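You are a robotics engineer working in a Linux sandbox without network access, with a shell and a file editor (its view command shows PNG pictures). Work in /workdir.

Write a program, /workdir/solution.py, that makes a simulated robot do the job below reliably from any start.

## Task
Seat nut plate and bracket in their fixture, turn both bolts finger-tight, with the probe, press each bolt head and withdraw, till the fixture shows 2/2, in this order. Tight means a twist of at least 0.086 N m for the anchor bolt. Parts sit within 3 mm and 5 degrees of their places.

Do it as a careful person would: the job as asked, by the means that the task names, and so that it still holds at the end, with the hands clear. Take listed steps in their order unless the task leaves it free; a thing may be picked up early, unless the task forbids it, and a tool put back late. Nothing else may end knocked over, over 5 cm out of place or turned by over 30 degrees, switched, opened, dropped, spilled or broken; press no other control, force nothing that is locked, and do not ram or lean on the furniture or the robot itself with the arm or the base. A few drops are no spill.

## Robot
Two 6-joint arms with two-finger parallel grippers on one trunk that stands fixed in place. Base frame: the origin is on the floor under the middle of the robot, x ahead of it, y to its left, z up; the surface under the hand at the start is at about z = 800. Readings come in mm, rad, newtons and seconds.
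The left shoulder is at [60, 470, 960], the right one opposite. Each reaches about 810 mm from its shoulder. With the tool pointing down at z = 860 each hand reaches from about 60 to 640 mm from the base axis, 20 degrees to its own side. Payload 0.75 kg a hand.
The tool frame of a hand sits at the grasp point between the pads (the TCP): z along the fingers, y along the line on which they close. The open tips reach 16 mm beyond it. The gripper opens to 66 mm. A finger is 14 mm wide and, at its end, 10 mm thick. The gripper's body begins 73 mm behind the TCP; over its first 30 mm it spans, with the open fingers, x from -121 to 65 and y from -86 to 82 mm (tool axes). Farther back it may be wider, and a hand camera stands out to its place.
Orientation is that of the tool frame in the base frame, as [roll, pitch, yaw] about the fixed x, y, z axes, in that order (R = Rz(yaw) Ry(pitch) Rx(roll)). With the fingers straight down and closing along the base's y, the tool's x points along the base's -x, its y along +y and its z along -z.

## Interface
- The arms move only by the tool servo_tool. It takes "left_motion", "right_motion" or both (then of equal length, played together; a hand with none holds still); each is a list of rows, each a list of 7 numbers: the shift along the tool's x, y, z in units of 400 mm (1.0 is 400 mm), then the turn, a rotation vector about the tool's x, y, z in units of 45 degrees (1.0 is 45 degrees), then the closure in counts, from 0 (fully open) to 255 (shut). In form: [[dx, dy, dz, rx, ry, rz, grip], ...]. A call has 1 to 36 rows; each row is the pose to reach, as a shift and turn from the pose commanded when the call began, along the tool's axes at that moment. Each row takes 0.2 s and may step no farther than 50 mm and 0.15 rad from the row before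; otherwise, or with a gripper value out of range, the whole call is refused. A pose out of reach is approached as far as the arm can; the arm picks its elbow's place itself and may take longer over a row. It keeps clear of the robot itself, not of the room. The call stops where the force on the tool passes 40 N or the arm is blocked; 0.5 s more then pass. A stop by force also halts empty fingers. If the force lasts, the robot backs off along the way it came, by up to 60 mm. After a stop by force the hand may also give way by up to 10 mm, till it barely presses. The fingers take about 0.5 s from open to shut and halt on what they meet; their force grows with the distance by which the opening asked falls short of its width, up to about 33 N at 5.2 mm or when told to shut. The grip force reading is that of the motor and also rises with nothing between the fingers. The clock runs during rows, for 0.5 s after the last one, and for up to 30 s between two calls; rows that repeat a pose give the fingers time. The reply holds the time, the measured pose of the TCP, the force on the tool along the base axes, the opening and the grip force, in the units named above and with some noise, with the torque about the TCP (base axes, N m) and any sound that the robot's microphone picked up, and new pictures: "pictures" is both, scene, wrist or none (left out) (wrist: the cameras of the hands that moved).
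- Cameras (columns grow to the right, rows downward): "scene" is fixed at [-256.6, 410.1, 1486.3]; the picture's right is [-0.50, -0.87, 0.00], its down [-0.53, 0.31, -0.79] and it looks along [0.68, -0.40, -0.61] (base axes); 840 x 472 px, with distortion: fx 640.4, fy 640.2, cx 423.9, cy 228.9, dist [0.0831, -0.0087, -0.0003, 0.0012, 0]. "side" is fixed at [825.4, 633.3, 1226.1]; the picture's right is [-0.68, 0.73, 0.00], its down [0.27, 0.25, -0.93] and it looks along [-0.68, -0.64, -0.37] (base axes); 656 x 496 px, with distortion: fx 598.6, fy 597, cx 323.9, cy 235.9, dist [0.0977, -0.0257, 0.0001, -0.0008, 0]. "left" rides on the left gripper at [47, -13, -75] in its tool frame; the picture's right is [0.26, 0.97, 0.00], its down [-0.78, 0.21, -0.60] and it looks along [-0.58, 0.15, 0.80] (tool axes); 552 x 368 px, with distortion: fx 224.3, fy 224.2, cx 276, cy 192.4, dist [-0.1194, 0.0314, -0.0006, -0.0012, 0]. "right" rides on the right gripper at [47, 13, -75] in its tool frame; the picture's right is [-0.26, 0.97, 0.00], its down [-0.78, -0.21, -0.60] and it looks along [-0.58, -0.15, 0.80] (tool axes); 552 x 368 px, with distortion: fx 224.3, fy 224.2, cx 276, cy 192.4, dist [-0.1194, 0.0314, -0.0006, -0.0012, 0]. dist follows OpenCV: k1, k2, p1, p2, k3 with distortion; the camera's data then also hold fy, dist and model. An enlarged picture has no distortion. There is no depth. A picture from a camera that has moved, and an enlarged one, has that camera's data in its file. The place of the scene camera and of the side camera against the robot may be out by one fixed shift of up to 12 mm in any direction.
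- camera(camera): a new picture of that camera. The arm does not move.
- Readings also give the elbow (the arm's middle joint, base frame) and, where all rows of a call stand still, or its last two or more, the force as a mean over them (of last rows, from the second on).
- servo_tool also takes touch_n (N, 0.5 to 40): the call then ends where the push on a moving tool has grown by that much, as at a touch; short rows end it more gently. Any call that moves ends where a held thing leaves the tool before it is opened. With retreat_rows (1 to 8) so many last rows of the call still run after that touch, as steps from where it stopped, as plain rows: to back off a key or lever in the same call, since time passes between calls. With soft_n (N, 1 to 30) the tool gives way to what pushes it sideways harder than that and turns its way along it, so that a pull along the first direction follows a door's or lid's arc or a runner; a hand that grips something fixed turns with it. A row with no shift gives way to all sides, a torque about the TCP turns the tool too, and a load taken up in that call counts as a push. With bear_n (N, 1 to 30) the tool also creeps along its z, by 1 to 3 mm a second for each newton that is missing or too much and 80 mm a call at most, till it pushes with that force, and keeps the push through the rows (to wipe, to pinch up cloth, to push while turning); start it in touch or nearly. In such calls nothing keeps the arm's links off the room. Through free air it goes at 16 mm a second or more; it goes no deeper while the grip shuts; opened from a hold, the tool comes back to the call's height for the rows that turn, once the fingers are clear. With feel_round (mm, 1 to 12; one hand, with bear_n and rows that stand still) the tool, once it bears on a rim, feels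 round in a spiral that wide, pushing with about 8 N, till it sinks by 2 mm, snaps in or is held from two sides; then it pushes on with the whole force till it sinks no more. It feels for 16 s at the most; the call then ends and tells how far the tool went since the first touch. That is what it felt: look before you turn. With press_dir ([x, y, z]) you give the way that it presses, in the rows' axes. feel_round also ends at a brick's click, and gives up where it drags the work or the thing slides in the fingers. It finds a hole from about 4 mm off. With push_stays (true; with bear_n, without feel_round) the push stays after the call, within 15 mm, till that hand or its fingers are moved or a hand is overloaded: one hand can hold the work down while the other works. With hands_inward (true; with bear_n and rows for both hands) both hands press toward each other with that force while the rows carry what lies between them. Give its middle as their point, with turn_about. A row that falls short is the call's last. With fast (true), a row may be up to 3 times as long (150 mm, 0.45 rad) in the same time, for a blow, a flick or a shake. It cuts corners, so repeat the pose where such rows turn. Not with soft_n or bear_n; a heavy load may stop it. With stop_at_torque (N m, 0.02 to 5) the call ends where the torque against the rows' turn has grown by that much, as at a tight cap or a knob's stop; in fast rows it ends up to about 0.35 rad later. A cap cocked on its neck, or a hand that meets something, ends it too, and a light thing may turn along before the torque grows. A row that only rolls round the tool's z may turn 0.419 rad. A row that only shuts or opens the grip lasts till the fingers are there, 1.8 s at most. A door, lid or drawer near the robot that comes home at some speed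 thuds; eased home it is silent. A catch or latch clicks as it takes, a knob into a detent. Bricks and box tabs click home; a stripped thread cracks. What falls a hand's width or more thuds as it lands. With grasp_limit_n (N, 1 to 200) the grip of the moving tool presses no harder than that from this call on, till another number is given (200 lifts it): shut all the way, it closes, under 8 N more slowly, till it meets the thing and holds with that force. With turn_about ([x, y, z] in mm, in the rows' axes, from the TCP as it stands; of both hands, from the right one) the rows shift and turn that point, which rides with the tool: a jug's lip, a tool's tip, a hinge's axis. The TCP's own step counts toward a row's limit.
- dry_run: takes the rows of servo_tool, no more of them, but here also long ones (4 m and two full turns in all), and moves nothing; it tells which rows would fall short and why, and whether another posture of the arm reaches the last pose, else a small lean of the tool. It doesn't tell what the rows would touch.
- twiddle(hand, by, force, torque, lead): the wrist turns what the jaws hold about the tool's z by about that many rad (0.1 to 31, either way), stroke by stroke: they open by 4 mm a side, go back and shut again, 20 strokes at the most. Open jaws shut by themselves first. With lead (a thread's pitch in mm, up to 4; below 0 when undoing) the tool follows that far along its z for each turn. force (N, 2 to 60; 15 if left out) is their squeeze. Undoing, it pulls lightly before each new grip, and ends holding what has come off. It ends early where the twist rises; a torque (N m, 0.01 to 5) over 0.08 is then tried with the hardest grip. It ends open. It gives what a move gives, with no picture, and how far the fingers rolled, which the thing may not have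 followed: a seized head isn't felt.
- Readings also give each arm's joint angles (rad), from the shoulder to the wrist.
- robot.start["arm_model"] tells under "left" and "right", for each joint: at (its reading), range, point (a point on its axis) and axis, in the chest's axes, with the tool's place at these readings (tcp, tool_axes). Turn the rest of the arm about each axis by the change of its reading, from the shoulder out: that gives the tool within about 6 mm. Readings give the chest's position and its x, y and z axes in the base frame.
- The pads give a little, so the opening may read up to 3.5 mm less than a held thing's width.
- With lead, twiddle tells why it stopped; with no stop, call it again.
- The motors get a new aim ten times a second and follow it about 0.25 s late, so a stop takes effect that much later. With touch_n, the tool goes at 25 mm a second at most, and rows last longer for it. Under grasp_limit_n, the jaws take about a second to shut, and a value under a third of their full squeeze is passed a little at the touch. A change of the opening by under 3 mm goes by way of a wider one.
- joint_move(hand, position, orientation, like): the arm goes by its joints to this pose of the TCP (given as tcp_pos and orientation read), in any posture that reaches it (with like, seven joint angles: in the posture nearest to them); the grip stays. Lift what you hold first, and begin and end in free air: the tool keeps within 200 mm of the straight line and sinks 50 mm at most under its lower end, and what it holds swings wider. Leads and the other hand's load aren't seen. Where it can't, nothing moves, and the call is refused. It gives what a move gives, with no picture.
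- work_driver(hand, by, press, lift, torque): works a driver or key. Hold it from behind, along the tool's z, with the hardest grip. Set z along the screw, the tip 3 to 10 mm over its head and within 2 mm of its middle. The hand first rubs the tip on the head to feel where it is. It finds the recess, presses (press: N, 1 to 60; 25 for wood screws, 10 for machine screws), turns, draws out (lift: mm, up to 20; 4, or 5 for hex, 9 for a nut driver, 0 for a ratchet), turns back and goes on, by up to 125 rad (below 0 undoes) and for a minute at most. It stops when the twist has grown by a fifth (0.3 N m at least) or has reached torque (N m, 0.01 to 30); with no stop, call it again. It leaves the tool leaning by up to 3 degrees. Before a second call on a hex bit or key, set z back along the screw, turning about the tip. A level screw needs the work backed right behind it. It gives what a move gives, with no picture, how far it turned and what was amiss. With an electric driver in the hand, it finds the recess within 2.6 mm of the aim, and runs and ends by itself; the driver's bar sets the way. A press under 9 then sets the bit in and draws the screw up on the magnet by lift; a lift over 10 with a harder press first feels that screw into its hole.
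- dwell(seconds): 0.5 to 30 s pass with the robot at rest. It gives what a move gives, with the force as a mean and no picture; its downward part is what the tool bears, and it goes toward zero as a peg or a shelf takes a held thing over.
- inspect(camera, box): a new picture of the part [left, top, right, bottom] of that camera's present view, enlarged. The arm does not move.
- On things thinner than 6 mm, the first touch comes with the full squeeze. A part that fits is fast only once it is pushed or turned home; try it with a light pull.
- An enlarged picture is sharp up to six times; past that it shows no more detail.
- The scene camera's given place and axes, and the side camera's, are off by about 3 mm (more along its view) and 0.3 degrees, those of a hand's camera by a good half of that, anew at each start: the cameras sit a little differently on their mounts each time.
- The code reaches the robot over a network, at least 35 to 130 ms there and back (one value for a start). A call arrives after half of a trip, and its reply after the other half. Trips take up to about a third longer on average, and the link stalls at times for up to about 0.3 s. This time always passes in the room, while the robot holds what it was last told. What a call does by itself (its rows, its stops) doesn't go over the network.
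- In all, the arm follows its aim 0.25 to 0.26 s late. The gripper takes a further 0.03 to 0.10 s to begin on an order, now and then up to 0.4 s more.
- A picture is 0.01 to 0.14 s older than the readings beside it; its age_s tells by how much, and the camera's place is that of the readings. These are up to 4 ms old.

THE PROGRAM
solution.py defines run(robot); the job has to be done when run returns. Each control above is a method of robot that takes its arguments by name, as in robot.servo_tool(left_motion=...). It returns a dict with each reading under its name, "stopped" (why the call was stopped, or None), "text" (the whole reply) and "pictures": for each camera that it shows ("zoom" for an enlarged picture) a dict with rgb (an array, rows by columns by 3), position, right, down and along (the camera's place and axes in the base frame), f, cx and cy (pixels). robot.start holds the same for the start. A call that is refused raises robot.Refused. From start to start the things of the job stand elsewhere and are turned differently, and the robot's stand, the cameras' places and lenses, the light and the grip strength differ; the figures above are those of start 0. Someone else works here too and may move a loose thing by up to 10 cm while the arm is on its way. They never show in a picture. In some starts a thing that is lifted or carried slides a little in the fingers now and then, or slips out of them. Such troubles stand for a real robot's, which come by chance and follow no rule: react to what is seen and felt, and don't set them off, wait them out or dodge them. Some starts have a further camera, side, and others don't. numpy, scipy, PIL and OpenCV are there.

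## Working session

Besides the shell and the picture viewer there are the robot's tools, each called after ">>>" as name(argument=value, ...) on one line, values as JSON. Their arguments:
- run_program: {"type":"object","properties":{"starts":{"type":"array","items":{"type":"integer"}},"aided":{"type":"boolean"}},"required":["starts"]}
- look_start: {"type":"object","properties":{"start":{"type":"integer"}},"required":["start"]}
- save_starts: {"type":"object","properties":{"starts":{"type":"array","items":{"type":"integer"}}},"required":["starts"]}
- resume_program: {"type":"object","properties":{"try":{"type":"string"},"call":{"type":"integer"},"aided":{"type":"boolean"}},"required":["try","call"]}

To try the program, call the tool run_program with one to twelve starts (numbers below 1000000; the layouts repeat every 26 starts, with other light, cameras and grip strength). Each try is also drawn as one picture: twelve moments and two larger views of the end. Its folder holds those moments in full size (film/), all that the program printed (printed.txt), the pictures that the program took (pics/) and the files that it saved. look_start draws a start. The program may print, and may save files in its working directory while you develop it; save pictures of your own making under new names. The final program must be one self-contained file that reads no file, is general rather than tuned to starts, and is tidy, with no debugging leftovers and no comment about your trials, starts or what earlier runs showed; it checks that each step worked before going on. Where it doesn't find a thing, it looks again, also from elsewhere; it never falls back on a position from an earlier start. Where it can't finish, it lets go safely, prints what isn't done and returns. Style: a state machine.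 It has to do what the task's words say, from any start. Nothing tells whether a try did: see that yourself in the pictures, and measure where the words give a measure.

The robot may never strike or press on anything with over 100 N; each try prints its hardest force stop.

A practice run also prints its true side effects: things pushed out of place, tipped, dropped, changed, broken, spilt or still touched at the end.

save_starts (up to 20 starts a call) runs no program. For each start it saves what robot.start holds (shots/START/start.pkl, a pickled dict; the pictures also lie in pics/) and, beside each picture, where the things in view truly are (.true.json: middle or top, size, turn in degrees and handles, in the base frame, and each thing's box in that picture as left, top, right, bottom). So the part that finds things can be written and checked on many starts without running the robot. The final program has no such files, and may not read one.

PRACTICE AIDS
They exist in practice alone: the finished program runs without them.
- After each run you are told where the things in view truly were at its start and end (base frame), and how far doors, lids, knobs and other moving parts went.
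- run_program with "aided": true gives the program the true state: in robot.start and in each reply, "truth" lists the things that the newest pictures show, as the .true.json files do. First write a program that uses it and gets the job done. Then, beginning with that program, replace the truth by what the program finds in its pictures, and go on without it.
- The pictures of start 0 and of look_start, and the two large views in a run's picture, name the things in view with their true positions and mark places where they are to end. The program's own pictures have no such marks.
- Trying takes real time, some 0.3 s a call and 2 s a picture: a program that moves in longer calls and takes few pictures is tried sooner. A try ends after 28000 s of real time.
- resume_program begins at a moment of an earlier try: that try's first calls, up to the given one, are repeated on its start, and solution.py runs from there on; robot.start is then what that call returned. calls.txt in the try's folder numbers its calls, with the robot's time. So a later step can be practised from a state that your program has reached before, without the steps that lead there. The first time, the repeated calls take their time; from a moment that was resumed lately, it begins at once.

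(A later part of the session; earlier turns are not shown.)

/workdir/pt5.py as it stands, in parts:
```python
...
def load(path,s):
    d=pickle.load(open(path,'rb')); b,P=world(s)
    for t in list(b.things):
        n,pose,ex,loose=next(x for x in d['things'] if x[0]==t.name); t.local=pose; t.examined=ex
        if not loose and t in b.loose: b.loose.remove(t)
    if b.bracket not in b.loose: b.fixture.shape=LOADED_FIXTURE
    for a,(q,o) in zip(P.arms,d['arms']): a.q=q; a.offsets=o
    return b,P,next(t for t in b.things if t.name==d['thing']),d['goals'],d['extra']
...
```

```bash
cd /workdir && cat src/k_scout.py
```

```text
# ---------------------------------------------------------------- looking for things

def slanted(heading):
    """A line of sight that runs down at a slant, toward a heading."""
    return np.array([0.6 * np.cos(heading), 0.6 * np.sin(heading), -0.8])


def wobbles(shape, turns):
    return np.array([shift(shape.middle) @ rotation @ shift(-shape.middle) for rotation in turns])


def turn_grid(*degrees):
    return [turn(np.array(vector) * DEG) for vector in itertools.product(*degrees)]


def orange_spots(view):
    hsv = cv2.cvtColor(cv2.GaussianBlur(view.rgb, (0, 0), 1), cv2.COLOR_RGB2HSV)
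    _, _, stats, middles = cv2.connectedComponentsWithStats(cv2.inRange(hsv, (4, 140, 90), (17, 255, 255)))
    return [middles[k + 1] for k in np.argsort(-stats[1:, 4])[:5] if stats[k + 1, 4] > 40]


def probes_behind(view, pixel):
    """The poses of a probe that stands, leans or lies on the bench with its cap at this pixel."""
    caps = LYING[PROBE][:, :3] @ (0, 0, PROBE_CAP, 1)
    return [shift(view.on_level(pixel, TABLE + cap[2]) - cap) @ pose for cap, pose in zip(caps, LYING[PROBE])]


def lying_poses(shape, tilts):
    """Poses at rest on z = 0, for pairs of a tilt and the headings that go with it, in degrees."""
    return np.array([resting(shape, 0, 0, heading * DEG, tilt * DEG, 0) for tilt, headings in tilts for heading in headings])


LYING = {PLATE: lying_poses(PLATE, [(0, range(0, 180, 5)), (90, range(0, 180, 5))]),
         BRACKET: lying_poses(BRACKET, [(0, range(0, 360, 3))]),
         BLOCK: lying_poses(BLOCK, [(0, range(0, 180, 5))]),
         HOLDER: lying_poses(HOLDER, [(0, range(0, 360, 6))]),
         BOLT: lying_poses(BOLT, [(0, (0, 20, 40)), (180, (0, 20, 40)), (35, range(0, 360, 30)),
                                  (66, range(0, 360, 15)), (112, range(0, 360, 15))]),
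         PROBE: lying_poses(PROBE, [(0, (0,))] + [(tilt, range(0, 360, 6)) for tilt in (12, 24, 34, 42, 49, 57, 66, 77, 88.5)])}
WOBBLES = {PLATE: wobbles(PLATE, turn_grid(range(-10, 11, 5), range(-24, 25, 12), range(-8, 9, 4))),
           BRACKET: wobbles(BRACKET, turn_grid(range(-10, 11, 5), range(-24, 25, 8), range(-6, 7, 3))),
           BLOCK: wobbles(BLOCK, turn_grid((0,), (0,), range(-8, 9, 4))),
           HOLDER: wobbles(HOLDER, turn_grid((0,), (0,), range(-8, 9, 4))),
           PROBE: wobbles(PROBE, turn_grid(range(-12, 13, 3), range(-12, 13, 3), (0,))),
           BOLT: wobbles(BOLT, [turn(Z * heading) @ turn(Y * tilt) @ turn(Z * (spin - heading)) for tilt in np.linspace(0, np.pi, 11)
                                for heading in np.linspace(0, 2 * np.pi, int(20 * np.sin(tilt)) + 1, endpoint=False)
                                for spin in np.arange(3) * 20 * DEG])}
LOOSE = spread((8, 8, 12), 7)


class Scout:
    """Carries the hands' cameras about and finds the things on the bench."""
    SIGHT = unit(np.array([-0.15, 0.0, 1.0]))       # the middle of what a hand's camera sees past the fingers

    def __init__(self, robot):
        self.robot, self.belief = robot, Belief()
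        self.bench = Bench(self.belief)
        self.arms = [Arm(robot, side, self.belief) for side in ('left', 'right')]
        self.cameras = {arm: Camera(robot, arm.side, self.belief, arm) for arm in self.arms}
        self.fixed_cameras = [Camera(robot, name, self.belief) for name in ('scene', 'side') if name in robot.start['pictures']]
        self.planner, self.overview = Planner(self.bench, self.arms), []

    @staticmethod
    def rest_pose(arm):
        return shift(arm.linkage.shoulder + (230, 0, 130)) @ DOWN

    def at_rest(self, arm):
        return length(arm.pose[:3, 3] - self.rest_pose(arm)[:3, 3]) < 40

    def park(self, arm):
        if not self.at_rest(arm):
            arm.follow(self.planner.route(arm, self.rest_pose(arm)), 40)

    def travel(self, arm, target):
        for other in self.arms:
            if other is not arm:
                self.park(other)
        arm.follow(self.planner.route(arm, target), 14 if arm.held else 40)

    def rise(self, arm, height=0.0):
        """Lifts a hand straight up, at least this far, till it and what it holds are clear of everything."""
        obstacles, start = self.bench.obstacles(), arm.pose
        while height < 240 and self.planner.room(arm, arm.linkage.solve(shift(0, 0, height) @ start, spare=5),
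                                                 arm.gap, obstacles, arm.held) < 6:
            height += 6
        if height:
            arm.glide(arm.linkage.tool(arm.linkage.solve(shift(0, 0, height) @ start, spare=5)), pace=5)

    def go_see(self, point, distance, arms=None, along=-Z, turned=0.0, thing=None):
        """Brings a hand's camera to where it sees a point: if it can, along that direction and turned so about it."""
        aims = np.array([turn(Z * heading) @ turn(Y * tilt) @ turn(Z * (roll - heading)) @ DOWN
                         for tilt in np.array([0, 15, 30, 45]) * DEG for heading in np.arange(12 if tilt else 1) * 30 * DEG
                         for roll in np.arange(8) * 45 * DEG])
        sights = aims[:, :3, :3] @ self.SIGHT
        wishes = 12 * (1 - sights @ along) + 1.5 * (1 + aims[:, :2, 0] @ (np.cos(turned), np.sin(turned)))
        options = []
        for arm, stretch in itertools.product(arms or self.arms, (1, 1.25, 1.6)):
            poses = shift(point) @ aims @ shift(-self.cameras[arm].local[:3, 3] - stretch * distance * self.SIGHT)
            costs = self.planner.strain(arm, poses, upright=0) + wishes + 5 * (stretch - 1) + 1.0 * self.at_rest(arm)
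            options += [(cost, arm, pose) for cost, pose in zip(costs, poses) if cost < np.inf]
        obstacles = self.bench.obstacles()
        solids = [(other.shape, inverse(other.pose)) for other in self.bench.things
                  if other.found and other.rider is None and thing not in (None, other)]
        for fussy, (_, arm, pose) in itertools.product((True, False), sorted(options, key=lambda option: option[0])):
            eye = carry(pose, self.cameras[arm].local[:3, 3])
            target = (point + 12 * unit(eye - point))[None]
            if fussy and any(shape.hides(carry(back, eye), carry(back, target), 4)[0] for shape, back in solids):
                continue
            if self.bench.clearance(*self.bench.arm_cloud(arm, arm.linkage.solve(pose), arm.gap, arm.held), obstacles) >= 12:
                self.travel(arm, pose)
                return arm
        raise Setback('no hand can get a view of the place')

    def look(self, arm, *things, border=12):
        """One picture around some things, and whether each was found in it."""
        view = self.cameras[arm].shoot(np.vstack([carry(thing.pose, thing.shape.corners) for thing in things]), border)
        return [self.bench.track(thing, view) for thing in things]

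    def picture(self, camera, points=None, border=10, seen=None):
        view = camera.shoot(points, border)
        if view is None:
            raise Setback(f'the {camera.name} camera does not see the place')
        view.blockers = self.bench.blockers(view, seen)
        return view

    def find_fixture(self):
        """Looks along the bench till the fixture shows, and then sets both arms' errors by it."""
        fixture = self.bench.fixture
        for turns, x, y in itertools.product((np.arange(-2, 3), np.arange(120)), (400, 500, 320), (0, 220, -220)):
            arm = self.go_see(np.array([x, y, TABLE]), 400)
            self.cameras[arm].calibrate()
            places = np.array([(x + dx, y + dy, TABLE) for dx in (-80, 0, 80) for dy in range(-200, 201, 100)])
            view = self.picture(self.cameras[arm], places, 70)
            top = view.from_above(places, 170, 0.8)
            fits = [fit for place in places for fit in
                    top.search(FIXTURE, [shift(place) @ turn(Z * k * 3 * DEG) for k in turns], 55, level=True)[:1]]
            for fit in sorted(fits, key=lambda fit: -fit.support * min(fit.seen + 0.3, 1))[:2]:
                say('   fixture candidate', fit.pose[:3, 3], fit.support, fit.seen)
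                self.bench.set_down(fixture, fit.pose, (25, 25, 0.3), (0.1, 0.1, 4))
                if self.take_bearings(arm):
                    return
                fixture.local = None
        raise Setback('the fixture is nowhere to be seen')

    def take_bearings(self, arm):
        """Learns an arm's errors from views of the fixture; tells whether it showed."""
        fixture, shown = self.bench.fixture, 0
        for along, turned in ((-Z, 0), (slanted(0.5), 0.9), (slanted(-0.5), -0.9), (slanted(0), 0)):
            self.go_see(fixture.pose[:3, 3], 320, [arm], along, turned, fixture)
            self.cameras[arm].calibrate()
            view = self.picture(self.cameras[arm], carry(fixture.pose, FIXTURE.corners), 15 if shown else 60)
            shown += self.bench.track(fixture, view, least=0.55)
            if shown == 3:
                break
        return shown > 0

    def survey_patch(self, centre, half, along=-Z):
        """A picture of a patch of the bench, with the patch's tiles."""
        fixture = self.bench.fixture.pose
        counts = np.ceil(np.array(half) / 50)
        tiles = carry(fixture, [(centre[0] + x, centre[1] + y, 0) for x, y in itertools.product(
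            *((np.arange(n) - (n - 1) / 2) * 2 * h / n for n, h in zip(counts, half)))])
        middle = tiles.mean(axis=0)
        arm = self.go_see(middle, 130 + 3 * half[1], along=along, turned=np.sign(middle[1]) * np.pi / 2 * (half[0] > half[1]))
        return self.picture(self.cameras[arm], tiles, 65), tiles

    def survey_strip(self, offset=0, along=-Z):
        return [self.survey_patch((20, y), (150, 90), along) for y in range(offset + 380, -420, -180)]

    def scan(self, thing, view, tiles):
        """Rough poses at which a picture may show a thing."""
        shape = thing.shape
        fingers = view.blockers[-1:] if view.source.rider else []
        known = [(other.shape, other.pose, 0.6) for other in self.bench.things if other.found and other is not thing]
        view.blockers = known + fingers
        if shape is PROBE:
            rough = [fit for pixel in orange_spots(view) for fit in view.search(PROBE, probes_behind(view, pixel), 5)[:3]]
        else:
            top = view.from_above(tiles, 50 + shape.radius, 1.2 / shape.grain)
            for other, pose, _ in view.blockers:
                top.pass_over(other, pose, whole=other not in (FIXTURE, LOADED_FIXTURE, BRACKET))
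            rough = [fit for tile in tiles for fit in top.search(shape, shift(tile) @ LYING[shape], 55, level=True)[:2]]
        rough = sorted((fit for fit in rough if self.bench.holds(carry(fit.pose, shape.middle))), key=lambda fit: -fit.merit)[:6]
        for fit in rough:
            while fit.pose[2, 3] < TABLE + 90 and not self.bench.admits(thing, fit.pose, 3):
                fit.pose = shift(3 * unit(view.eye - fit.pose[:3, 3])) @ fit.pose
        fits = [view.refine(shape, fit.pose, fit.pose, spread((3, 3, 5), 3), 2.4 * shape.grain) for fit in rough]
        return [Fit(fit.pose, min(fit.support, 1.5 * first.support), fit.seen) for first, fit in zip(rough, fits)]

    def surveys(self, thing):
        """Sets of pictures in which to seek a thing: those at hand, its last place, then the whole strip from new sides."""
        if thing.last_seen is None:
            yield self.overview
        for half, along in ((70, -Z), (140, -Z), (110, slanted(1.2)), (110, slanted(-1.2))) if thing.last_seen is not None else ():
            x, y, _ = carry(inverse(self.bench.fixture.pose), thing.last_seen)
            yield [self.survey_patch((np.clip(x, half - 130, 170 - half), y + side * half / 2), (half, 70), along)
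                   for side in ((0,) if half == 70 else (1, -1))]
        for offset, along in ((90, -Z), (45, slanted(1.4)), (135, slanted(-1.4))):
            self.overview = self.survey_strip(offset, along)
            yield self.overview

    def locate(self, thing):
        """Makes sure of where a thing lies; if it is not where it was, it is sought."""
        if thing.rider is not None or thing.examined or thing.found and self.examine(thing):
            return
        if thing.found:
            self.bench.lose(thing)
        refuted = []
        for patches in self.surveys(thing):
            if thing.shape is PROBE:
                cameras = self.fixed_cameras + [self.cameras[arm] for arm in self.arms]
                patches = patches + [(self.picture(camera), None) for camera in cameras]
            fits = []
            for patch in patches:
                fresh = [fit for fit in self.scan(thing, *patch)
                         if sum(length((carry(fit.pose, thing.shape.middle) - spot)[:2]) < 20 for spot in refuted) < 2]
                fits = sorted(fits + fresh, key=lambda fit: -fit.merit)
                if fits and fits[0].merit > 0.69 and not refuted:
                    break
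            say('   SCAN', thing.name, [(carry(f.pose, thing.shape.middle).round().astype(int).tolist(), round(f.support, 2), round(float(f.seen), 2)) for f in fits[:5]])
            tried = 0
            for fit in fits:
                middle = carry(fit.pose, thing.shape.middle)
                if tried < 2 and fit.merit > 0.36 and not (tried and any(length((middle - spot)[:2]) < 20 for spot in refuted)):
                    self.bench.set_down(thing, fit.pose, 5, 5)
                    if self.examine(thing):
                        return
                    refuted.append(middle)
                    thing.local, tried = None, tried + 1
        raise Setback(f'the {thing.name} is nowhere to be seen')

    def sight_upright(self, bolt, foot):
        """Follows a bolt that is expected to stand at a place on the fixture from three sides; tells whether it does."""
        bench, before = self.bench, bolt.local
        bench.set_down(bolt, shift(foot), (1.5, 1.5, 3), (1, 1, 20))
        for along in (-Z, slanted(0.9), slanted(-0.9)):
            arm = self.go_see(bolt.middle, 170, along=along, thing=bolt)
            self.look(arm, bench.fixture, bench.bracket)
            bolt.examined = self.bench.track(bolt, self.picture(self.cameras[arm], bolt.middle, 35), least=0.5)
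            if not bolt.examined:
                bolt.local = before
                break
        return bolt.examined

    def close_up(self, thing, along):
        """A close picture of a thing, and the poses that fit it best."""
        shape, fixture = thing.shape, self.bench.fixture
        arm = self.go_see(thing.middle, 140 + 1.7 * shape.radius, along=along, thing=thing)
        if length(thing.middle - fixture.middle) < 120:
            self.look(arm, fixture)
        view = self.picture(self.cameras[arm], carry(thing.pose, shape.corners), 22, thing)
        rough = view.search(shape, thing.pose @ WOBBLES[shape], 22)[:10]
        fits = [view.refine(shape, fit.pose, fit.pose, LOOSE, 2.4 * shape.grain) for fit in rough]
        return view, sorted(fits, key=lambda fit: -fit.merit)[:4]

    def examine(self, thing):
        """Pins a roughly known thing down from two sides; tells whether it is really there."""
        shape, looks, best = thing.shape, [], Fit(None)
        across = wrapped(heading_of(thing.pose) + (np.pi / 2 if shape in STANCES else 0), np.pi)
        across = 0.0 if shape in STANCES and tilt_of(thing.pose) < 20 * DEG else across
        for along in (-Z, slanted(across), slanted(across + 1.3), slanted(across - 1.3)):
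            looks.append(self.close_up(thing, along))
            for pair in looks[:-1]:
                for (view, fits), (other, _) in itertools.permutations((pair, looks[-1])):
                    if unit(view.eye - thing.middle) @ unit(other.eye - thing.middle) < np.cos(17 * DEG):
                        agreed = [view.agree(other, shape, fit, LOOSE) for fit in fits]
                        sound = [fit for fit in agreed if fit.seen > 0.3 and self.bench.admits(thing, fit.pose, 5)]
                        best = max([best, *sound], key=lambda fit: fit.merit)
            single = max((fit for _, fits in looks for fit in fits), key=lambda fit: fit.merit, default=Fit(None))
            EXAMINED(self, thing, looks, single, best)
            if best.merit > 0.6 - 0.025 * len(looks):
                self.bench.settle_at(thing, best.pose)
                self.bench.track(thing, looks[-1][0])
                return True
            if len(looks) > 1 and single.merit < 0.48:
                break
            if single.merit > 0.48:
                thing.local = single.pose
        return False
```

```bash
cd /workdir && cat src/l_hands.py
```

```text
# ---------------------------------------------------------------- picking up and putting down

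class Descent:
    """The way of a held thing straight down to a place on a base, kept up with what is believed of both."""
    RINGS = [(radius * np.cos(angle), radius * np.sin(angle))
             for radius, count in ((1.8, 5), (3.6, 9)) for angle in np.arange(count) * 4 * np.pi / count]

    def __init__(self, thing, base, place):
        self.thing, self.arm, self.base, self.place = thing, thing.rider, base, place
        self.planned = self.goal @ inverse(thing.local)

    @property
    def goal(self):
        return self.base.pose @ self.place

    @property
    def point(self):
        """The thing's foot, on the tool."""
        return self.thing.local[:3, 3]

    @property
    def height(self):
        return self.thing.middle[2] - carry(self.goal, self.thing.shape.middle)[2]

    def tool(self, up, aside=(0, 0)):
        local = self.thing.local
        return shift(*aside, up) @ unspun(self.thing.shape, self.goal, self.planned @ local) @ inverse(local)

    def sink(self, entry, press, aside=(0, 0)):
        """Goes down step by step while the thing follows, aiming at most `press` below the place."""
        before = np.inf
        while before - 1.5 > self.height > 0.5 - press:
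            before = self.height
            stride = 12 if 14 < before < entry - 10 else 4.5
            self.arm.glide(self.tool(max(before - stride, -press), aside), pace=1.5, touching=True)


class Hands(Scout):
    """Picks things up, carries them, works them into their places and lets them go."""

    def confirm(self, arm, thing, *marks):
        """Makes sure that a thing is where it is believed to be, or close by. The marks tell where the hand is."""
        if marks:
            self.look(arm, *marks)
        if not self.look(arm, thing)[0]:
            self.belief.loosen(thing, spread((5, 5, 0.5), (1, 1, 6)))
            if not self.look(arm, thing, border=25)[0]:
                thing.examined = False
                raise Setback(f'the {thing.name} is not where it was')

    def check_hold(self, thing, *marks):
        """Follows a held thing as it slides or swings in the fingers. One that no longer shows is marked as unknown."""
        arm, bench = thing.rider, self.bench
        if arm.gap < 1:
            raise Setback(f'the {thing.name} has left the hand')
        if marks:
            self.look(arm, *marks)
        for border in (14, 30) if thing.examined else ():
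            self.belief.loosen(thing, spread((0.7, 0.15, 0.7), (0.3, 0.6, 1)) if thing.shape is BOLT else spread((1.2, 0.2, 1.2), (1, 3, 1)))
            view = self.picture(self.cameras[arm], carry(thing.pose, thing.shape.corners), border, thing)
            bench.note_swing(thing, view)
            if bench.track(thing, view):
                return
        if thing.examined:
            thing.examined = False
            raise Setback(f'the {thing.name} does not show between the fingers')

    def pick(self, leg):
        arm, thing, planned = leg.arm, leg.thing, leg.thing.pose

        def tool(back):
            return unspun(thing.shape, thing.pose, planned) @ leg.grasp.hold @ shift(0, 0, -back)
        arm.set_gap(leg.opening)
        self.travel(arm, tool(60))
        self.belief.loosen(thing, spread((2, 2, 0), (0, 0, 2)))
        self.confirm(arm, thing)
        arm.glide(tool(28))
        self.confirm(arm, thing)
        arm.settle(tool(20), across=1.0, upward=2.5, degrees=1.5)
        arm.glide(tool(1), pace=5)
        arm.settle(tool(0), across=0.8, upward=0.8)
        self.confirm(arm, thing)
        arm.settle(tool(0), across=0.6, upward=0.8, degrees=1.2)
        local = inverse(arm.pose) @ thing.pose
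        for force in (5, 15, 200) if thing.shape is BOLT else (200,):       # a sudden grip may shoot a bolt away
            arm.set_gap(0, force)
            if not max(leg.grasp.width - 4, 1) < arm.gap < leg.grasp.width + 2:
                arm.set_gap(leg.opening)
                self.bench.set_down(thing, thing.pose, 3, 5)
                raise Setback(f'the fingers missed the {thing.name}')
        self.bench.take_up(thing, arm, local)
        thing.examined = not leg.grasp.endwise
        self.rise(arm, 18)
        self.check_hold(thing)

    def hover(self, way, entry, marks):
        """Carries a thing to just over a rim that lies `entry` above its place."""
        self.travel(way.arm, way.tool(entry + 22))
        for height in (entry + 10, entry + 4):
            self.check_hold(way.thing, *marks)
            if length(twist_between(way.planned, way.tool(0))[3:]) > 12 * DEG and way.thing.examined:
                raise Setback(f'the {way.thing.name} has swung in the fingers')
            way.arm.glide(way.tool(height), pace=6 if height > entry + 5 else 2)

    def lower_in(self, way, entry, press, marks=()):
        """Brings a held thing down to its place, through a rim that lies `entry` above it."""
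        thing, arm = way.thing, way.arm
        self.hover(way, entry, marks)
        arm.settle(way.tool(entry + 3), way.point, across=0.5 if entry else 1.5, upward=1.8, degrees=(0.9, 0.9, 0.5))
        way.sink(entry, press)
        if entry and thing.shape is PROBE:
            self.peck(way, entry, press, marks)
        elif entry:
            self.jiggle(way, entry, press)
        self.check_hold(thing, *marks)
        if way.height > (2.5 if entry else 5 if thing.examined else 20):
            raise Setback(f'the {thing.name} does not go down')

    @staticmethod
    def jiggle(way, entry, press):
        """Swings a flat thing round in widening circles till it no longer catches."""
        for radius in (3, 4.5, 6, 7.5):
            way.arm.circle(way.point, radius)
            way.sink(entry, press)
            if way.height < 1.5:
                break

    def peck(self, way, entry, press, marks):
        """A long thing that catches would swing in the fingers if it were dragged, so it is lifted and set beside."""
        for count, aside in enumerate([(0, 0)] + way.RINGS):
            if way.height < 2.5:
                break
            say('   PECK', np.round(aside, 1), tw(twist_between(way.goal, way.thing.pose)), TRUTH(way.thing))
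            way.arm.glide(shift(0, 0, 4.5) @ way.arm.pose, pace=2, touching=True)
            if count % 3 == 0:
                self.check_hold(way.thing, *marks)
            way.arm.glide(way.tool(way.height - 1, aside), pace=2, touching=True)
            way.arm.nudge(way.tool(way.height - 0.5, aside), way.point, touching=True)
            way.sink(entry, press, aside)

    def stand_in(self, way, entry, marks):
        """Stands a bolt in a hole. Pressed on the rim it would tip in the fingers, so there it is lifted and set anew."""
        bolt, arm = way.thing, way.arm
        self.hover(way, entry + 3, marks)
        for aside in [(0, 0)] + way.RINGS[:5]:
            arm.settle(way.tool(entry + 7, aside), way.point, across=1.2, upward=2, degrees=(1.2, 1.2, 4))
            self.check_hold(bolt, *marks)
            for _ in range(7):
                arm.nudge(way.tool(max(min(way.height - 0.4, entry + 2.5), entry + 1), aside), way.point)
                if way.height < entry + 3.2 and length(arm.miss(way.tool(0, aside), way.point)[:2]) < 0.55:
                    break
            say('   OVER', np.round(aside, 1), tw(twist_between(way.goal, bolt.pose)), TRUTH(bolt))
            for up in (entry - 1, 1, -1.5, -2.5):
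                arm.nudge(way.tool(max(up, way.height - 4), aside), way.point, touching=True)
                say('   STAND', up, tw(twist_between(way.goal, bolt.pose)), arm.force)
            self.check_hold(bolt)
            say('   STOOD', tw(twist_between(way.goal, bolt.pose)), way.height, tilt_of(bolt.pose) / DEG, TRUTH(bolt))
            if way.height < 3.3:
                return
            if tilt_of(bolt.pose) > 9 * DEG:
                arm.glide(shift(0, 0, 25) @ arm.pose, pace=3)
                raise Setback(f'the {bolt.name} has tipped in the fingers')
            arm.glide(shift(0, 0, entry + 12 - way.height) @ arm.pose, pace=3)
        raise Setback(f'the {bolt.name} does not go into its hole')

    def release(self, thing, drop=0.0):
        arm, pose = thing.rider, shift(0, 0, -drop) @ thing.pose
        arm.set_gap(arm.gap + (10 if thing.shape is not BRACKET else 6.5))
        self.bench.set_down(thing, pose, 2, 3)
        arm.glide(arm.pose @ shift(0, 0, -45), pace=6)
        self.rise(arm)

    def put_down(self, thing, place=None):
        """Leaves a held thing on the bench: at this place, or else at any free one."""
        goal = None if place is None else self.planner.end_for(thing, turned_copies(thing.shape, place))
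        for tilt in STANCES.get(thing.shape, (0,)):
            if goal is None:
                places, costs = self.planner.out_of_the_way(thing, tilt)
                spun = [unspun(thing.shape, place, thing.pose) for place in places] if tilt else places
                goal = self.planner.end_for(thing, np.array(spun), costs) if len(places) else None
        if goal is None:
            raise Setback(f'there is no place for the {thing.name}')
        fixture = self.bench.fixture
        self.lower_in(Descent(thing, fixture, inverse(fixture.pose) @ goal), 0, 0.7 if thing.shape is BOLT else 2.0)
        self.release(thing)

    def move(self, leg):
        self.pick(leg)
        if leg.interim:
            self.put_down(leg.thing, leg.goal)
            self.locate(leg.thing)

    def free_hands(self):
        for arm in self.arms:
            if arm.held is not None:
                self.put_down(arm.held)
        for thing in self.bench.loose:
            self.locate(thing)

    def fetch(self, thing, base, places, extra=0.0):
        """Gets a thing into a hand, gripped so that it can go to one of some places on a base; gives the way there."""
        for _ in range(8):
            if thing.rider is not None and thing.examined:
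                goal = self.planner.end_for(thing, base.pose @ places, extra)
                if goal is not None:
                    return Descent(thing, base, inverse(base.pose) @ goal)
            self.free_hands()
            leg = self.planner.next_leg(thing, base.pose @ places, extra)
            if leg.arm is not None:
                self.move(leg)
            elif thing.shape is BOLT:
                self.rake(thing)
            else:
                thing.examined = False
                break
        raise Setback(f'the {thing.name} could not be gripped as it has to be')

    def push(self, thing, strokes):
        """Presses the shut fingertips on a thing, along the best of some strokes: each a cost, a first and a last point."""
        before = thing.middle
        arm, first, last = self.planner.pushing(thing, strokes)
        arm.set_gap(0)
        self.travel(arm, shift(0, 0, 25) @ first)
        self.confirm(arm, thing)
        moved, thing.examined = shift(thing.middle - before), False
        arm.settle(shift(0, 0, 10) @ moved @ first, across=1.5, upward=1.5, degrees=3)
        for tool, up, pace in ((first, -3, 2), (last, -3, 2), (last, 45, 6)):
            arm.glide(shift(0, 0, up) @ moved @ tool, pace, touching=up < 0)

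    def rake(self, bolt):
        """Draws a bolt that no grip gets at toward more room."""
        cloud, back = carry(bolt.pose, bolt.shape.cloud), inverse(self.bench.fixture.pose)
        top, obstacles = cloud[cloud[:, 2].argmax()], [pair for pair in self.bench.obstacles([bolt]) if pair[0] is not FURNITURE]
        strokes = []
        for pull in (carry(turn(Z * heading), 35 * X) for heading in np.arange(12) * 30 * DEG):
            rooms = [self.bench.clearance(cloud + share * pull + Z, np.zeros(len(cloud)), obstacles, 40) for share in (0.3, 0.6, 1)]
            depth = carry(back, top + pull)[0]
            if min(rooms) > -1 and (depth > FRONT + 35 or pull[0] > 0) and (depth < BACK - 20 or pull[0] < 0):
                strokes.append((-rooms[-1] / 3, top, top + pull))
        self.push(bolt, strokes)

    def recover(self):
        """After a setback: notes what has left a hand, and takes the hands clear of the work."""
        for arm in self.arms:
            arm.set_gap(0 if arm.held else np.clip(arm.gap + 4, 10, arm.OPEN))
            if arm.held and arm.gap < 1:
                self.bench.let_fall(arm.held)
            if not self.at_rest(arm):
                arm.glide(shift(0, 0, 20) @ arm.pose if arm.held else arm.pose @ shift(0, 0, -25), pace=5, touching=True)
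                with contextlib.suppress(self.robot.Refused):
                    arm.start_afresh()
                self.rise(arm)
```

```bash
cd /workdir && cat src/m_job.py
```

```text
# ---------------------------------------------------------------- the job

def shows_full_count(view, fixture):
    """Whether the display's first sign, the count, is the same as its third, the total. None if it can't be read."""
    corners = np.float32([(0, 0), (400, 0), (400, 88), (0, 88)])
    warp = cv2.getPerspectiveTransform(np.float32(view.project(carry(fixture, SCREEN))), corners)
    green = cv2.warpPerspective(view.rgb, warp, (400, 88))[:, :, 1]
    cv2.imwrite('scr%03d.png' % SPY.n, green)
    if not view.shows(carry(fixture, SCREEN)).all() or np.percentile(green, 25) > 70 or green.max() < 130:
        return None
    count, total = green[8:80, 40:96], green[4:84, 114:186]
    say('READ', (count > 110).mean(), cv2.matchTemplate(total, count, cv2.TM_CCOEFF_NORMED).max())
    return (count > 110).mean() > 0.15 and cv2.matchTemplate(total, count, cv2.TM_CCOEFF_NORMED).max() > 0.85


class Job(Hands):
    """The state machine. Each state is a method that checks or does one step, and gives the next state."""
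    VISITS = 10         # to one state, before the job is given up
    ROUNDS = 4          # of pressing both heads
    TIGHT = 0.16        # N m

    def __init__(self, robot):
        super().__init__(robot)
        self.holes, self.bolt, self.tight_bolts, self.pressed = [HOLE_Y, -HOLE_Y], None, [], []
        self.flattened, self.rounds, self.visits = False, 0, collections.Counter()
        self.undone = ['nut plate seated', 'bracket seated', 'bolts tight', 'heads pressed and 2/2 shown', 'probe in its holder']

    def carry_out(self):
        state, upset = self.survey, False
        while state is not None:
            self.visits[state] += 1
            if self.visits[state] > self.VISITS:
                state = {self.let_go: self.withdraw, self.withdraw: None}.get(state, self.let_go)
                continue
            try:
                say('STATE', state.__name__, SPY.n)
                if upset:
                    self.recover()
                upset = False
                state = state()
            except (Setback, self.robot.Refused) as trouble:
                say('SETBACK', trouble)
                upset = True
        print('Not done: ' + ', '.join(self.undone) if self.undone else 'The job is done.')

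    def done(self, step):
        self.undone = [other for other in self.undone if other != step]

    def survey(self):
        bench = self.bench
        if not bench.fixture.found:
            self.find_fixture()
        for arm in self.arms:
            if not self.cameras[arm].calibrated and not self.take_bearings(arm):
                raise Setback(f'the {arm.side} camera does not find the fixture')
        self.overview = self.survey_strip()
        for thing in (bench.probe, bench.holder, bench.block, *bench.loose):
            self.locate(thing)
        return self.seat_plate

    def miss_from(self, thing, places):
        """How far a thing's corners lie beside or above the nearest of some places on the fixture."""
        if thing.rider is not None:
            return np.inf
        self.locate(thing)
        corners = carry(inverse(self.bench.fixture.pose) @ thing.pose, thing.shape.corners)
        misses = [np.maximum(corners - carry(place, thing.shape.corners), (-np.inf, -np.inf, 0)) for place in places]
        miss = np.linalg.norm(misses, axis=2).max(axis=1).min()
        say('SITS', thing.name, miss, tw(twist_between(self.bench.fixture.pose @ places[0], thing.pose)))
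        return miss

    def seat_plate(self):
        bench = self.bench
        plate, fixture = bench.plate, bench.fixture
        places = turned_copies(PLATE, shift(NEST_X, 0, DECK))
        if self.miss_from(plate, places) < 3.2:
            bench.fix(plate, DECK)
            self.done('nut plate seated')
            return self.seat_bracket
        self.lower_in(self.fetch(plate, fixture, places), 6.8, 2.5, [fixture])
        self.release(plate)
        return self.seat_plate

    def seat_bracket(self):
        bench = self.bench
        bracket, fixture, seat = bench.bracket, bench.fixture, shift(BRACKET_X, 0, REST)
        miss = self.miss_from(bracket, [seat])
        if miss < 3.5:
            bench.fix(bracket, REST)
            fixture.shape = LOADED_FIXTURE
            self.done('bracket seated')
            return self.start_bolt
        pins = np.array([(*pin, REST) for pin in PINS])
        holes = carry(inverse(fixture.pose) @ bracket.pose @ inverse(seat), pins) if miss < 40 else np.inf
        if np.linalg.norm((holes - pins)[:, :2], axis=1).max() < 3.5 and not self.flattened:
            self.flattened = True
            spots = [(x, y, SHEET) for x in (-22, -7, 8) for y in (-48, 0, 48)]
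            self.push(bracket, [(then[2] - now[2], now, np.r_[now[:2], then[2]])
                                for now, then in zip(carry(bracket.pose, spots), carry(fixture.pose @ seat, spots))])
            return self.seat_bracket
        self.flattened = False
        drops = np.arange(7, 15.1, 1.0)
        costs = ((drops - 7) / 5) ** 2 + 2 * np.maximum(drops - 13, 0)
        way = self.fetch(bracket, fixture, np.array([shift(0, 0, drop) @ seat for drop in drops]), costs)
        drop = way.place[2, 3] - REST
        self.lower_in(way, PIN_HEIGHT - drop, 0, [fixture])
        self.release(bracket, drop)
        return self.seat_bracket

    def hole_depth(self, bolt, expected):
        """The height of a bolt's tip on the fixture if it stands in the present hole, else None."""
        if bolt.rider is not None:
            return None
        bench = self.bench
        foot = carry(bench.bracket.pose, (NEST_X - BRACKET_X, self.holes[0], expected - REST))
        if not bolt.examined and length((bolt.middle if bolt.found else bolt.last_seen) - foot) < 40:
            self.sight_upright(bolt, foot)
        self.locate(bolt)
        top = carry(bolt.pose, (0, 0, BOLT_TOP)) - carry(bench.bracket.pose, (NEST_X - BRACKET_X, self.holes[0], -REST))
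        say('HOLE', bolt.name, top - (0, 0, BOLT_TOP), tilt_of(bolt.pose) / DEG, TRUTH(bolt))
        if length(top[:2]) < 4.5 and tilt_of(bolt.pose) < 20 * DEG and top[2] - BOLT_TOP < BOLT_STARTED + 2.8:
            return top[2] - BOLT_TOP

    def start_bolt(self):
        bench = self.bench
        bracket, side = bench.bracket, self.holes[0]
        if self.bolt is None:
            self.free_hands()
            self.bolt = max([bolt for bolt in bench.bolts if bolt in bench.loose], key=lambda bolt: bolt.middle[1] * side)
        if self.hole_depth(self.bolt, BOLT_STARTED) is not None:
            return self.tighten_bolt
        places = turned_copies(BOLT, shift(NEST_X - BRACKET_X, side, BOLT_STARTED - REST))
        self.stand_in(self.fetch(self.bolt, bracket, places), REST + SHEET - BOLT_STARTED, [bench.fixture, bracket])
        self.release(self.bolt)
        return self.start_bolt

    def tighten_bolt(self):
        bench, bolt = self.bench, self.bolt
        tip = self.hole_depth(bolt, np.clip(bolt.pose[2, 3] - TABLE, BOLT_HOME, BOLT_STARTED) if bolt.found else BOLT_HOME + 5)
        if tip is None:
            return self.start_bolt
        self.free_hands()
        bench.level(bolt, min(tip, BOLT_STARTED))
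        cost, arm, attitude, ends = self.planner.turning(bolt)
        for other in bench.loose:
            if other is not bolt and cost > 5:
                with bench.without(other):
                    in_the_way = self.planner.turning(bolt)[0] + 3 < cost
                leg = self.planner.aside(other, bolt.middle) if in_the_way else Leg()
                if leg.arm:
                    self.move(leg)
                    return self.tighten_bolt
        if arm is None:
            raise Setback(f'no hand has room to turn the {bolt.name}')
        say('TURNING', cost, arm.side, ends)
        try:
            self.turn_home(bolt, arm, attitude, ends)
        finally:
            bolt.examined = False
        tip = self.hole_depth(bolt, BOLT_HOME)
        if tip is None or tip > BOLT_HOME + 3.5:
            raise Setback(f'the {bolt.name} is not home')
        bench.fix(bolt, BOLT_HOME)
        self.tight_bolts.append(bolt)
        self.holes, self.bolt = self.holes[1:], None
        self.visits.clear()
        if self.holes:
            return self.start_bolt
        self.done('bolts tight')
        return self.press_heads

    def turn_home(self, bolt, arm, attitude, ends):
        """Turns a bolt in by its head, stroke by stroke, till two strokes running end at the twist."""
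        marks = self.bench.fixture, self.bench.bracket

        def tool(up, roll):
            pose = shift(*bolt.middle[:2], bolt.pose[2, 3] + HEAD_GRIP + up) @ attitude @ shift(0, 0, -TIPS)
            return pose @ turn(Z * (roll - arm.linkage.solve(pose)[5]))
        arm.set_gap(TURNING_GAP)
        self.travel(arm, tool(30, ends[0]))
        self.confirm(arm, bolt, *marks)
        arm.glide(tool(10, ends[0]), pace=5)
        arm.settle(tool(8, ends[0]), across=1.0, upward=2)
        arm.glide(tool(0.5, ends[0]), pace=3)
        stops, total = 0, 0.0
        for stroke in itertools.count():
            arm.settle(tool(0, arm.joints[5]), across=0.9, upward=0.9, degrees=1.5)
            arm.set_gap(0)
            if not 12 < arm.gap < 17.5:
                arm.set_gap(TURNING_GAP)
                raise Setback(f'the fingers missed the head of the {bolt.name}')
            begin, near_home = arm.joints[5], bolt.pose[2, 3] < TABLE + BOLT_HOME + 2
            try:
                arm.roll(ends[1], 0.2 if near_home else 0.39, stop_at_torque=self.TIGHT)
                stops = 0
            except Stopped as stop:
                stops += 1
                say('STOP', stop)
            turned = arm.joints[5] - begin
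            total += turned
            arm.set_gap(TURNING_GAP)
            sunk = min(PITCH * turned / (2 * np.pi), max(bolt.pose[2, 3] - TABLE - BOLT_HOME, 0))
            bolt.local = shift(0, 0, -sunk) @ bolt.local @ turn(-Z * turned)
            say('stroke', stroke, '%.2f' % turned, bolt.pose[:3, 3], TRUTH(bolt))
            if stops >= 2:
                break
            if total > 1.6 * 2 * np.pi * (BOLT_STARTED - BOLT_HOME) / PITCH:
                raise Setback(f'the {bolt.name} does not get tight')
            arm.roll(ends[0])
            if stroke % 3 == 0 or stops:
                self.belief.loosen(bolt, spread((0.3, 0.3, 1.0), (1, 1, 15)))
                self.confirm(arm, bolt, *marks)
        arm.glide(arm.pose @ shift(0, 0, -40), pace=6)
        self.rise(arm)

    def press_heads(self):
        bench = self.bench
        for bolt in self.tight_bolts:
            if bolt not in self.pressed:
                way = self.fetch(bench.probe, bolt, turned_copies(PROBE, shift(0, 0, BOLT_TOP - SOCKET)))
                self.lower_in(way, SOCKET, 3 + self.rounds, [bench.fixture, bench.bracket])
                way.arm.wait(1.0)
                say('PRESS', tw(twist_between(way.goal, bench.probe.pose)), TRUTH(bench.probe), TRUTH(bolt))
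                way.arm.glide(shift(0, 0, 30 - way.height) @ way.arm.pose, pace=4)
                self.pressed.append(bolt)
        return self.stow_probe

    def stow_probe(self):
        bench = self.bench
        probe, holder = bench.probe, bench.holder
        if probe.rider is None:
            self.locate(probe)
            if length(carry(inverse(holder.pose), probe.pose[:3, 3]) - (0, 0, HOLDER_FLOOR)) < 12:
                self.done('probe in its holder')
                return self.read_display
        if self.visits[self.stow_probe] > 4:
            self.free_hands()
            return self.read_display
        way = self.fetch(probe, holder, turned_copies(PROBE, shift(0, 0, HOLDER_RIM + 2)))
        self.lower_in(Descent(probe, holder, shift(0, 0, HOLDER_FLOOR - HOLDER_RIM - 2) @ way.place), HOLDER_RIM - HOLDER_FLOOR, 2, [holder])
        self.release(probe)
        return self.stow_probe

    def read_display(self):
        """Goes on if the count is full. If not, the heads are pressed again, every second time after more tightening."""
        fixture = self.bench.fixture
        for heading in (0.3, -0.3, 0.6, -0.6):
            screen = carry(fixture.pose, SCREEN)
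            arm = self.go_see(screen.mean(axis=0), 240, along=unit(slanted(heading + heading_of(fixture.pose)) + 0.3 * Z), thing=fixture)
            self.look(arm, fixture)
            full = shows_full_count(self.picture(self.cameras[arm], carry(fixture.pose, SCREEN), 10, fixture), fixture.pose)
            if full:
                self.done('heads pressed and 2/2 shown')
                return self.withdraw
            if full is not None and heading < 0:
                break
        self.pressed, self.rounds = [], self.rounds + 1
        if self.rounds == self.ROUNDS:
            return self.withdraw
        self.undone = ['heads pressed and 2/2 shown', 'probe in its holder']
        self.visits.clear()
        return self.press_heads if self.rounds % 2 else self.tighten_again

    def tighten_again(self):
        for bolt in self.tight_bolts:
            cost, arm, attitude, ends = self.planner.turning(bolt)
            if arm is not None:
                self.turn_home(bolt, arm, attitude, ends)
        return self.press_heads

    def let_go(self):
        for arm in self.arms:
            if arm.held is not None:
                self.put_down(arm.held)
        return self.withdraw

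    def withdraw(self):
        for arm in self.arms:
            self.park(arm)
        return None


def run(robot):
    Job(robot).carry_out()
```

```bash
cd /workdir && python -c "
import pickle,numpy as np
s=pickle.load(open('shots/0/start.pkl','rb'))
print(np.array(s['arm_model']['left']['range']), np.array(s['arm_model']['right']['range']))
"; ls runs/037_start59 | head -20; tail -25 runs/037_start59/calls.txt | cut -c1-400; tail -30 runs/037_start59/log.txt | cut -c1-200
```

```text
[[-3.05433  3.05433]
 [-1.81514  1.22173]
 [ 0.       0.     ]
 [ 0.03491  3.10669]
 [-3.05433  3.05433]
 [-1.8326   2.19911]
 [-3.05433  3.05433]] [[-3.05433  3.05433]
 [-1.81514  1.22173]
 [ 0.       0.     ]
 [ 0.03491  3.10669]
 [-3.05433  3.05433]
 [-1.8326   2.19911]
 [-3.05433  3.05433]]
calls.txt
f006_fix.jpg
f008_fix.jpg
f010_fix.jpg
f014_fix.jpg
f016_fix.jpg
f018_fix.jpg
f037_fix.jpg
f038_exam.jpg
f040_exam.jpg
f040_probe.jpg
f042_exam.jpg
f044_exam.jpg
f044_holder.jpg
f046_exam.jpg
f048_exam.jpg
f050_block.jpg
f050_exam.jpg
f053_exam.jpg
f055_bracket.jpg
94 331.3 s servo_tool
95 333.1 s servo_tool
96 333.2 s inspect
97 341.5 s servo_tool
98 347.3 s servo_tool
99 353.0 s servo_tool
100 355.2 s servo_tool
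101 355.3 s inspect
102 358.0 s servo_tool
103 358.1 s inspect
104 361.1 s servo_tool
105 362.7 s servo_tool
106 364.2 s servo_tool
107 364.5 s inspect
108 366.8 s servo_tool
109 369.5 s servo_tool
110 375.5 s servo_tool
111 378.3 s servo_tool
112 381.3 s servo_tool
113 382.3 s servo_tool
114 383.4 s servo_tool
115 384.6 s servo_tool
116 385.8 s servo_tool
117 386.9 s servo_tool
118 388.1 s servo_tool
    102 TRUTHNEW probe [355.0, 356.0, 828.0] -178.0 88
    103 fit probe sup 0.66 seen 0.71 [-0.2  -0.01 -0.18  0.08  0.09 -0.05] sd [1. 1. 1. 1. 1. 1.]
   SWING probe 0.66 -> 0.66 x1.01 [-0.23  0.01 -0.63  0.3   0.25 -0.06]
    103 fit probe sup 0.66 seen 0.71 [-0.14 -0.01 -0.19  0.09  0.13 -0.02] sd [0.31 1.3  1.4  3.02 2.99 1.04]
    104 TRUTHNEW probe [355.0, 356.0, 822.0] -179.0 88
    104 settle 0 [-1.16  0.52 -1.73  0.11  0.25 -0.12] -> [-1.16  0.52 -1.73  0.11  0.25 -0.12] z 830.5 F [-10.4  -2.3   1.6]
    107 fit probe sup 0.67 seen 0.71 [-0.02 -0.04  0.03 -0.08  0.06  0.03] sd [1. 1. 1. 1. 1. 1.]
   SWING probe 0.67 -> 0.67 x1.00 [-0.06 -0.02 -0.4   0.13  0.2   0.02]
    107 fit probe sup 0.67 seen 0.71 [-0.01 -0.04  0.04 -0.09  0.17  0.04] sd [0.31 1.3  1.4  3.02 2.94 1.04]
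    108 gap asked 43.2 got 43.2
    112 servo_tool TEXT ['left hand out of reach, approached as far as the arm can: row 9 (row 9: joint 5 at its end (1 is at the shoulder); short by 23.0 mm and 0.035 rad)']
SETBACK the left arm is held up
STATE survey 112 23 min
    113 gap asked 47.2 got 47.0
SETBACK row 1 steps farther than a row can; nothing moved
STATE survey 114 23 min
    115 gap asked 51.0 got 51.2
SETBACK row 1 steps farther than a row can; nothing moved
STATE survey 116 23 min
    117 gap asked 55.2 got 55.0
SETBACK row 1 steps farther than a row can; nothing moved
STATE survey 118 23 min
    119 gap asked 59.0 got 59.3
SETBACK row 1 steps farther than a row can; nothing moved
STATE survey 120 23 min
    121 gap asked 63.3 got 63.5
SETBACK row 1 steps farther than a row can; nothing moved
STATE survey 122 23 min
    123 gap asked 66.0 got 65.7
SETBACK row 1 steps farther than a row can; nothing moved
```

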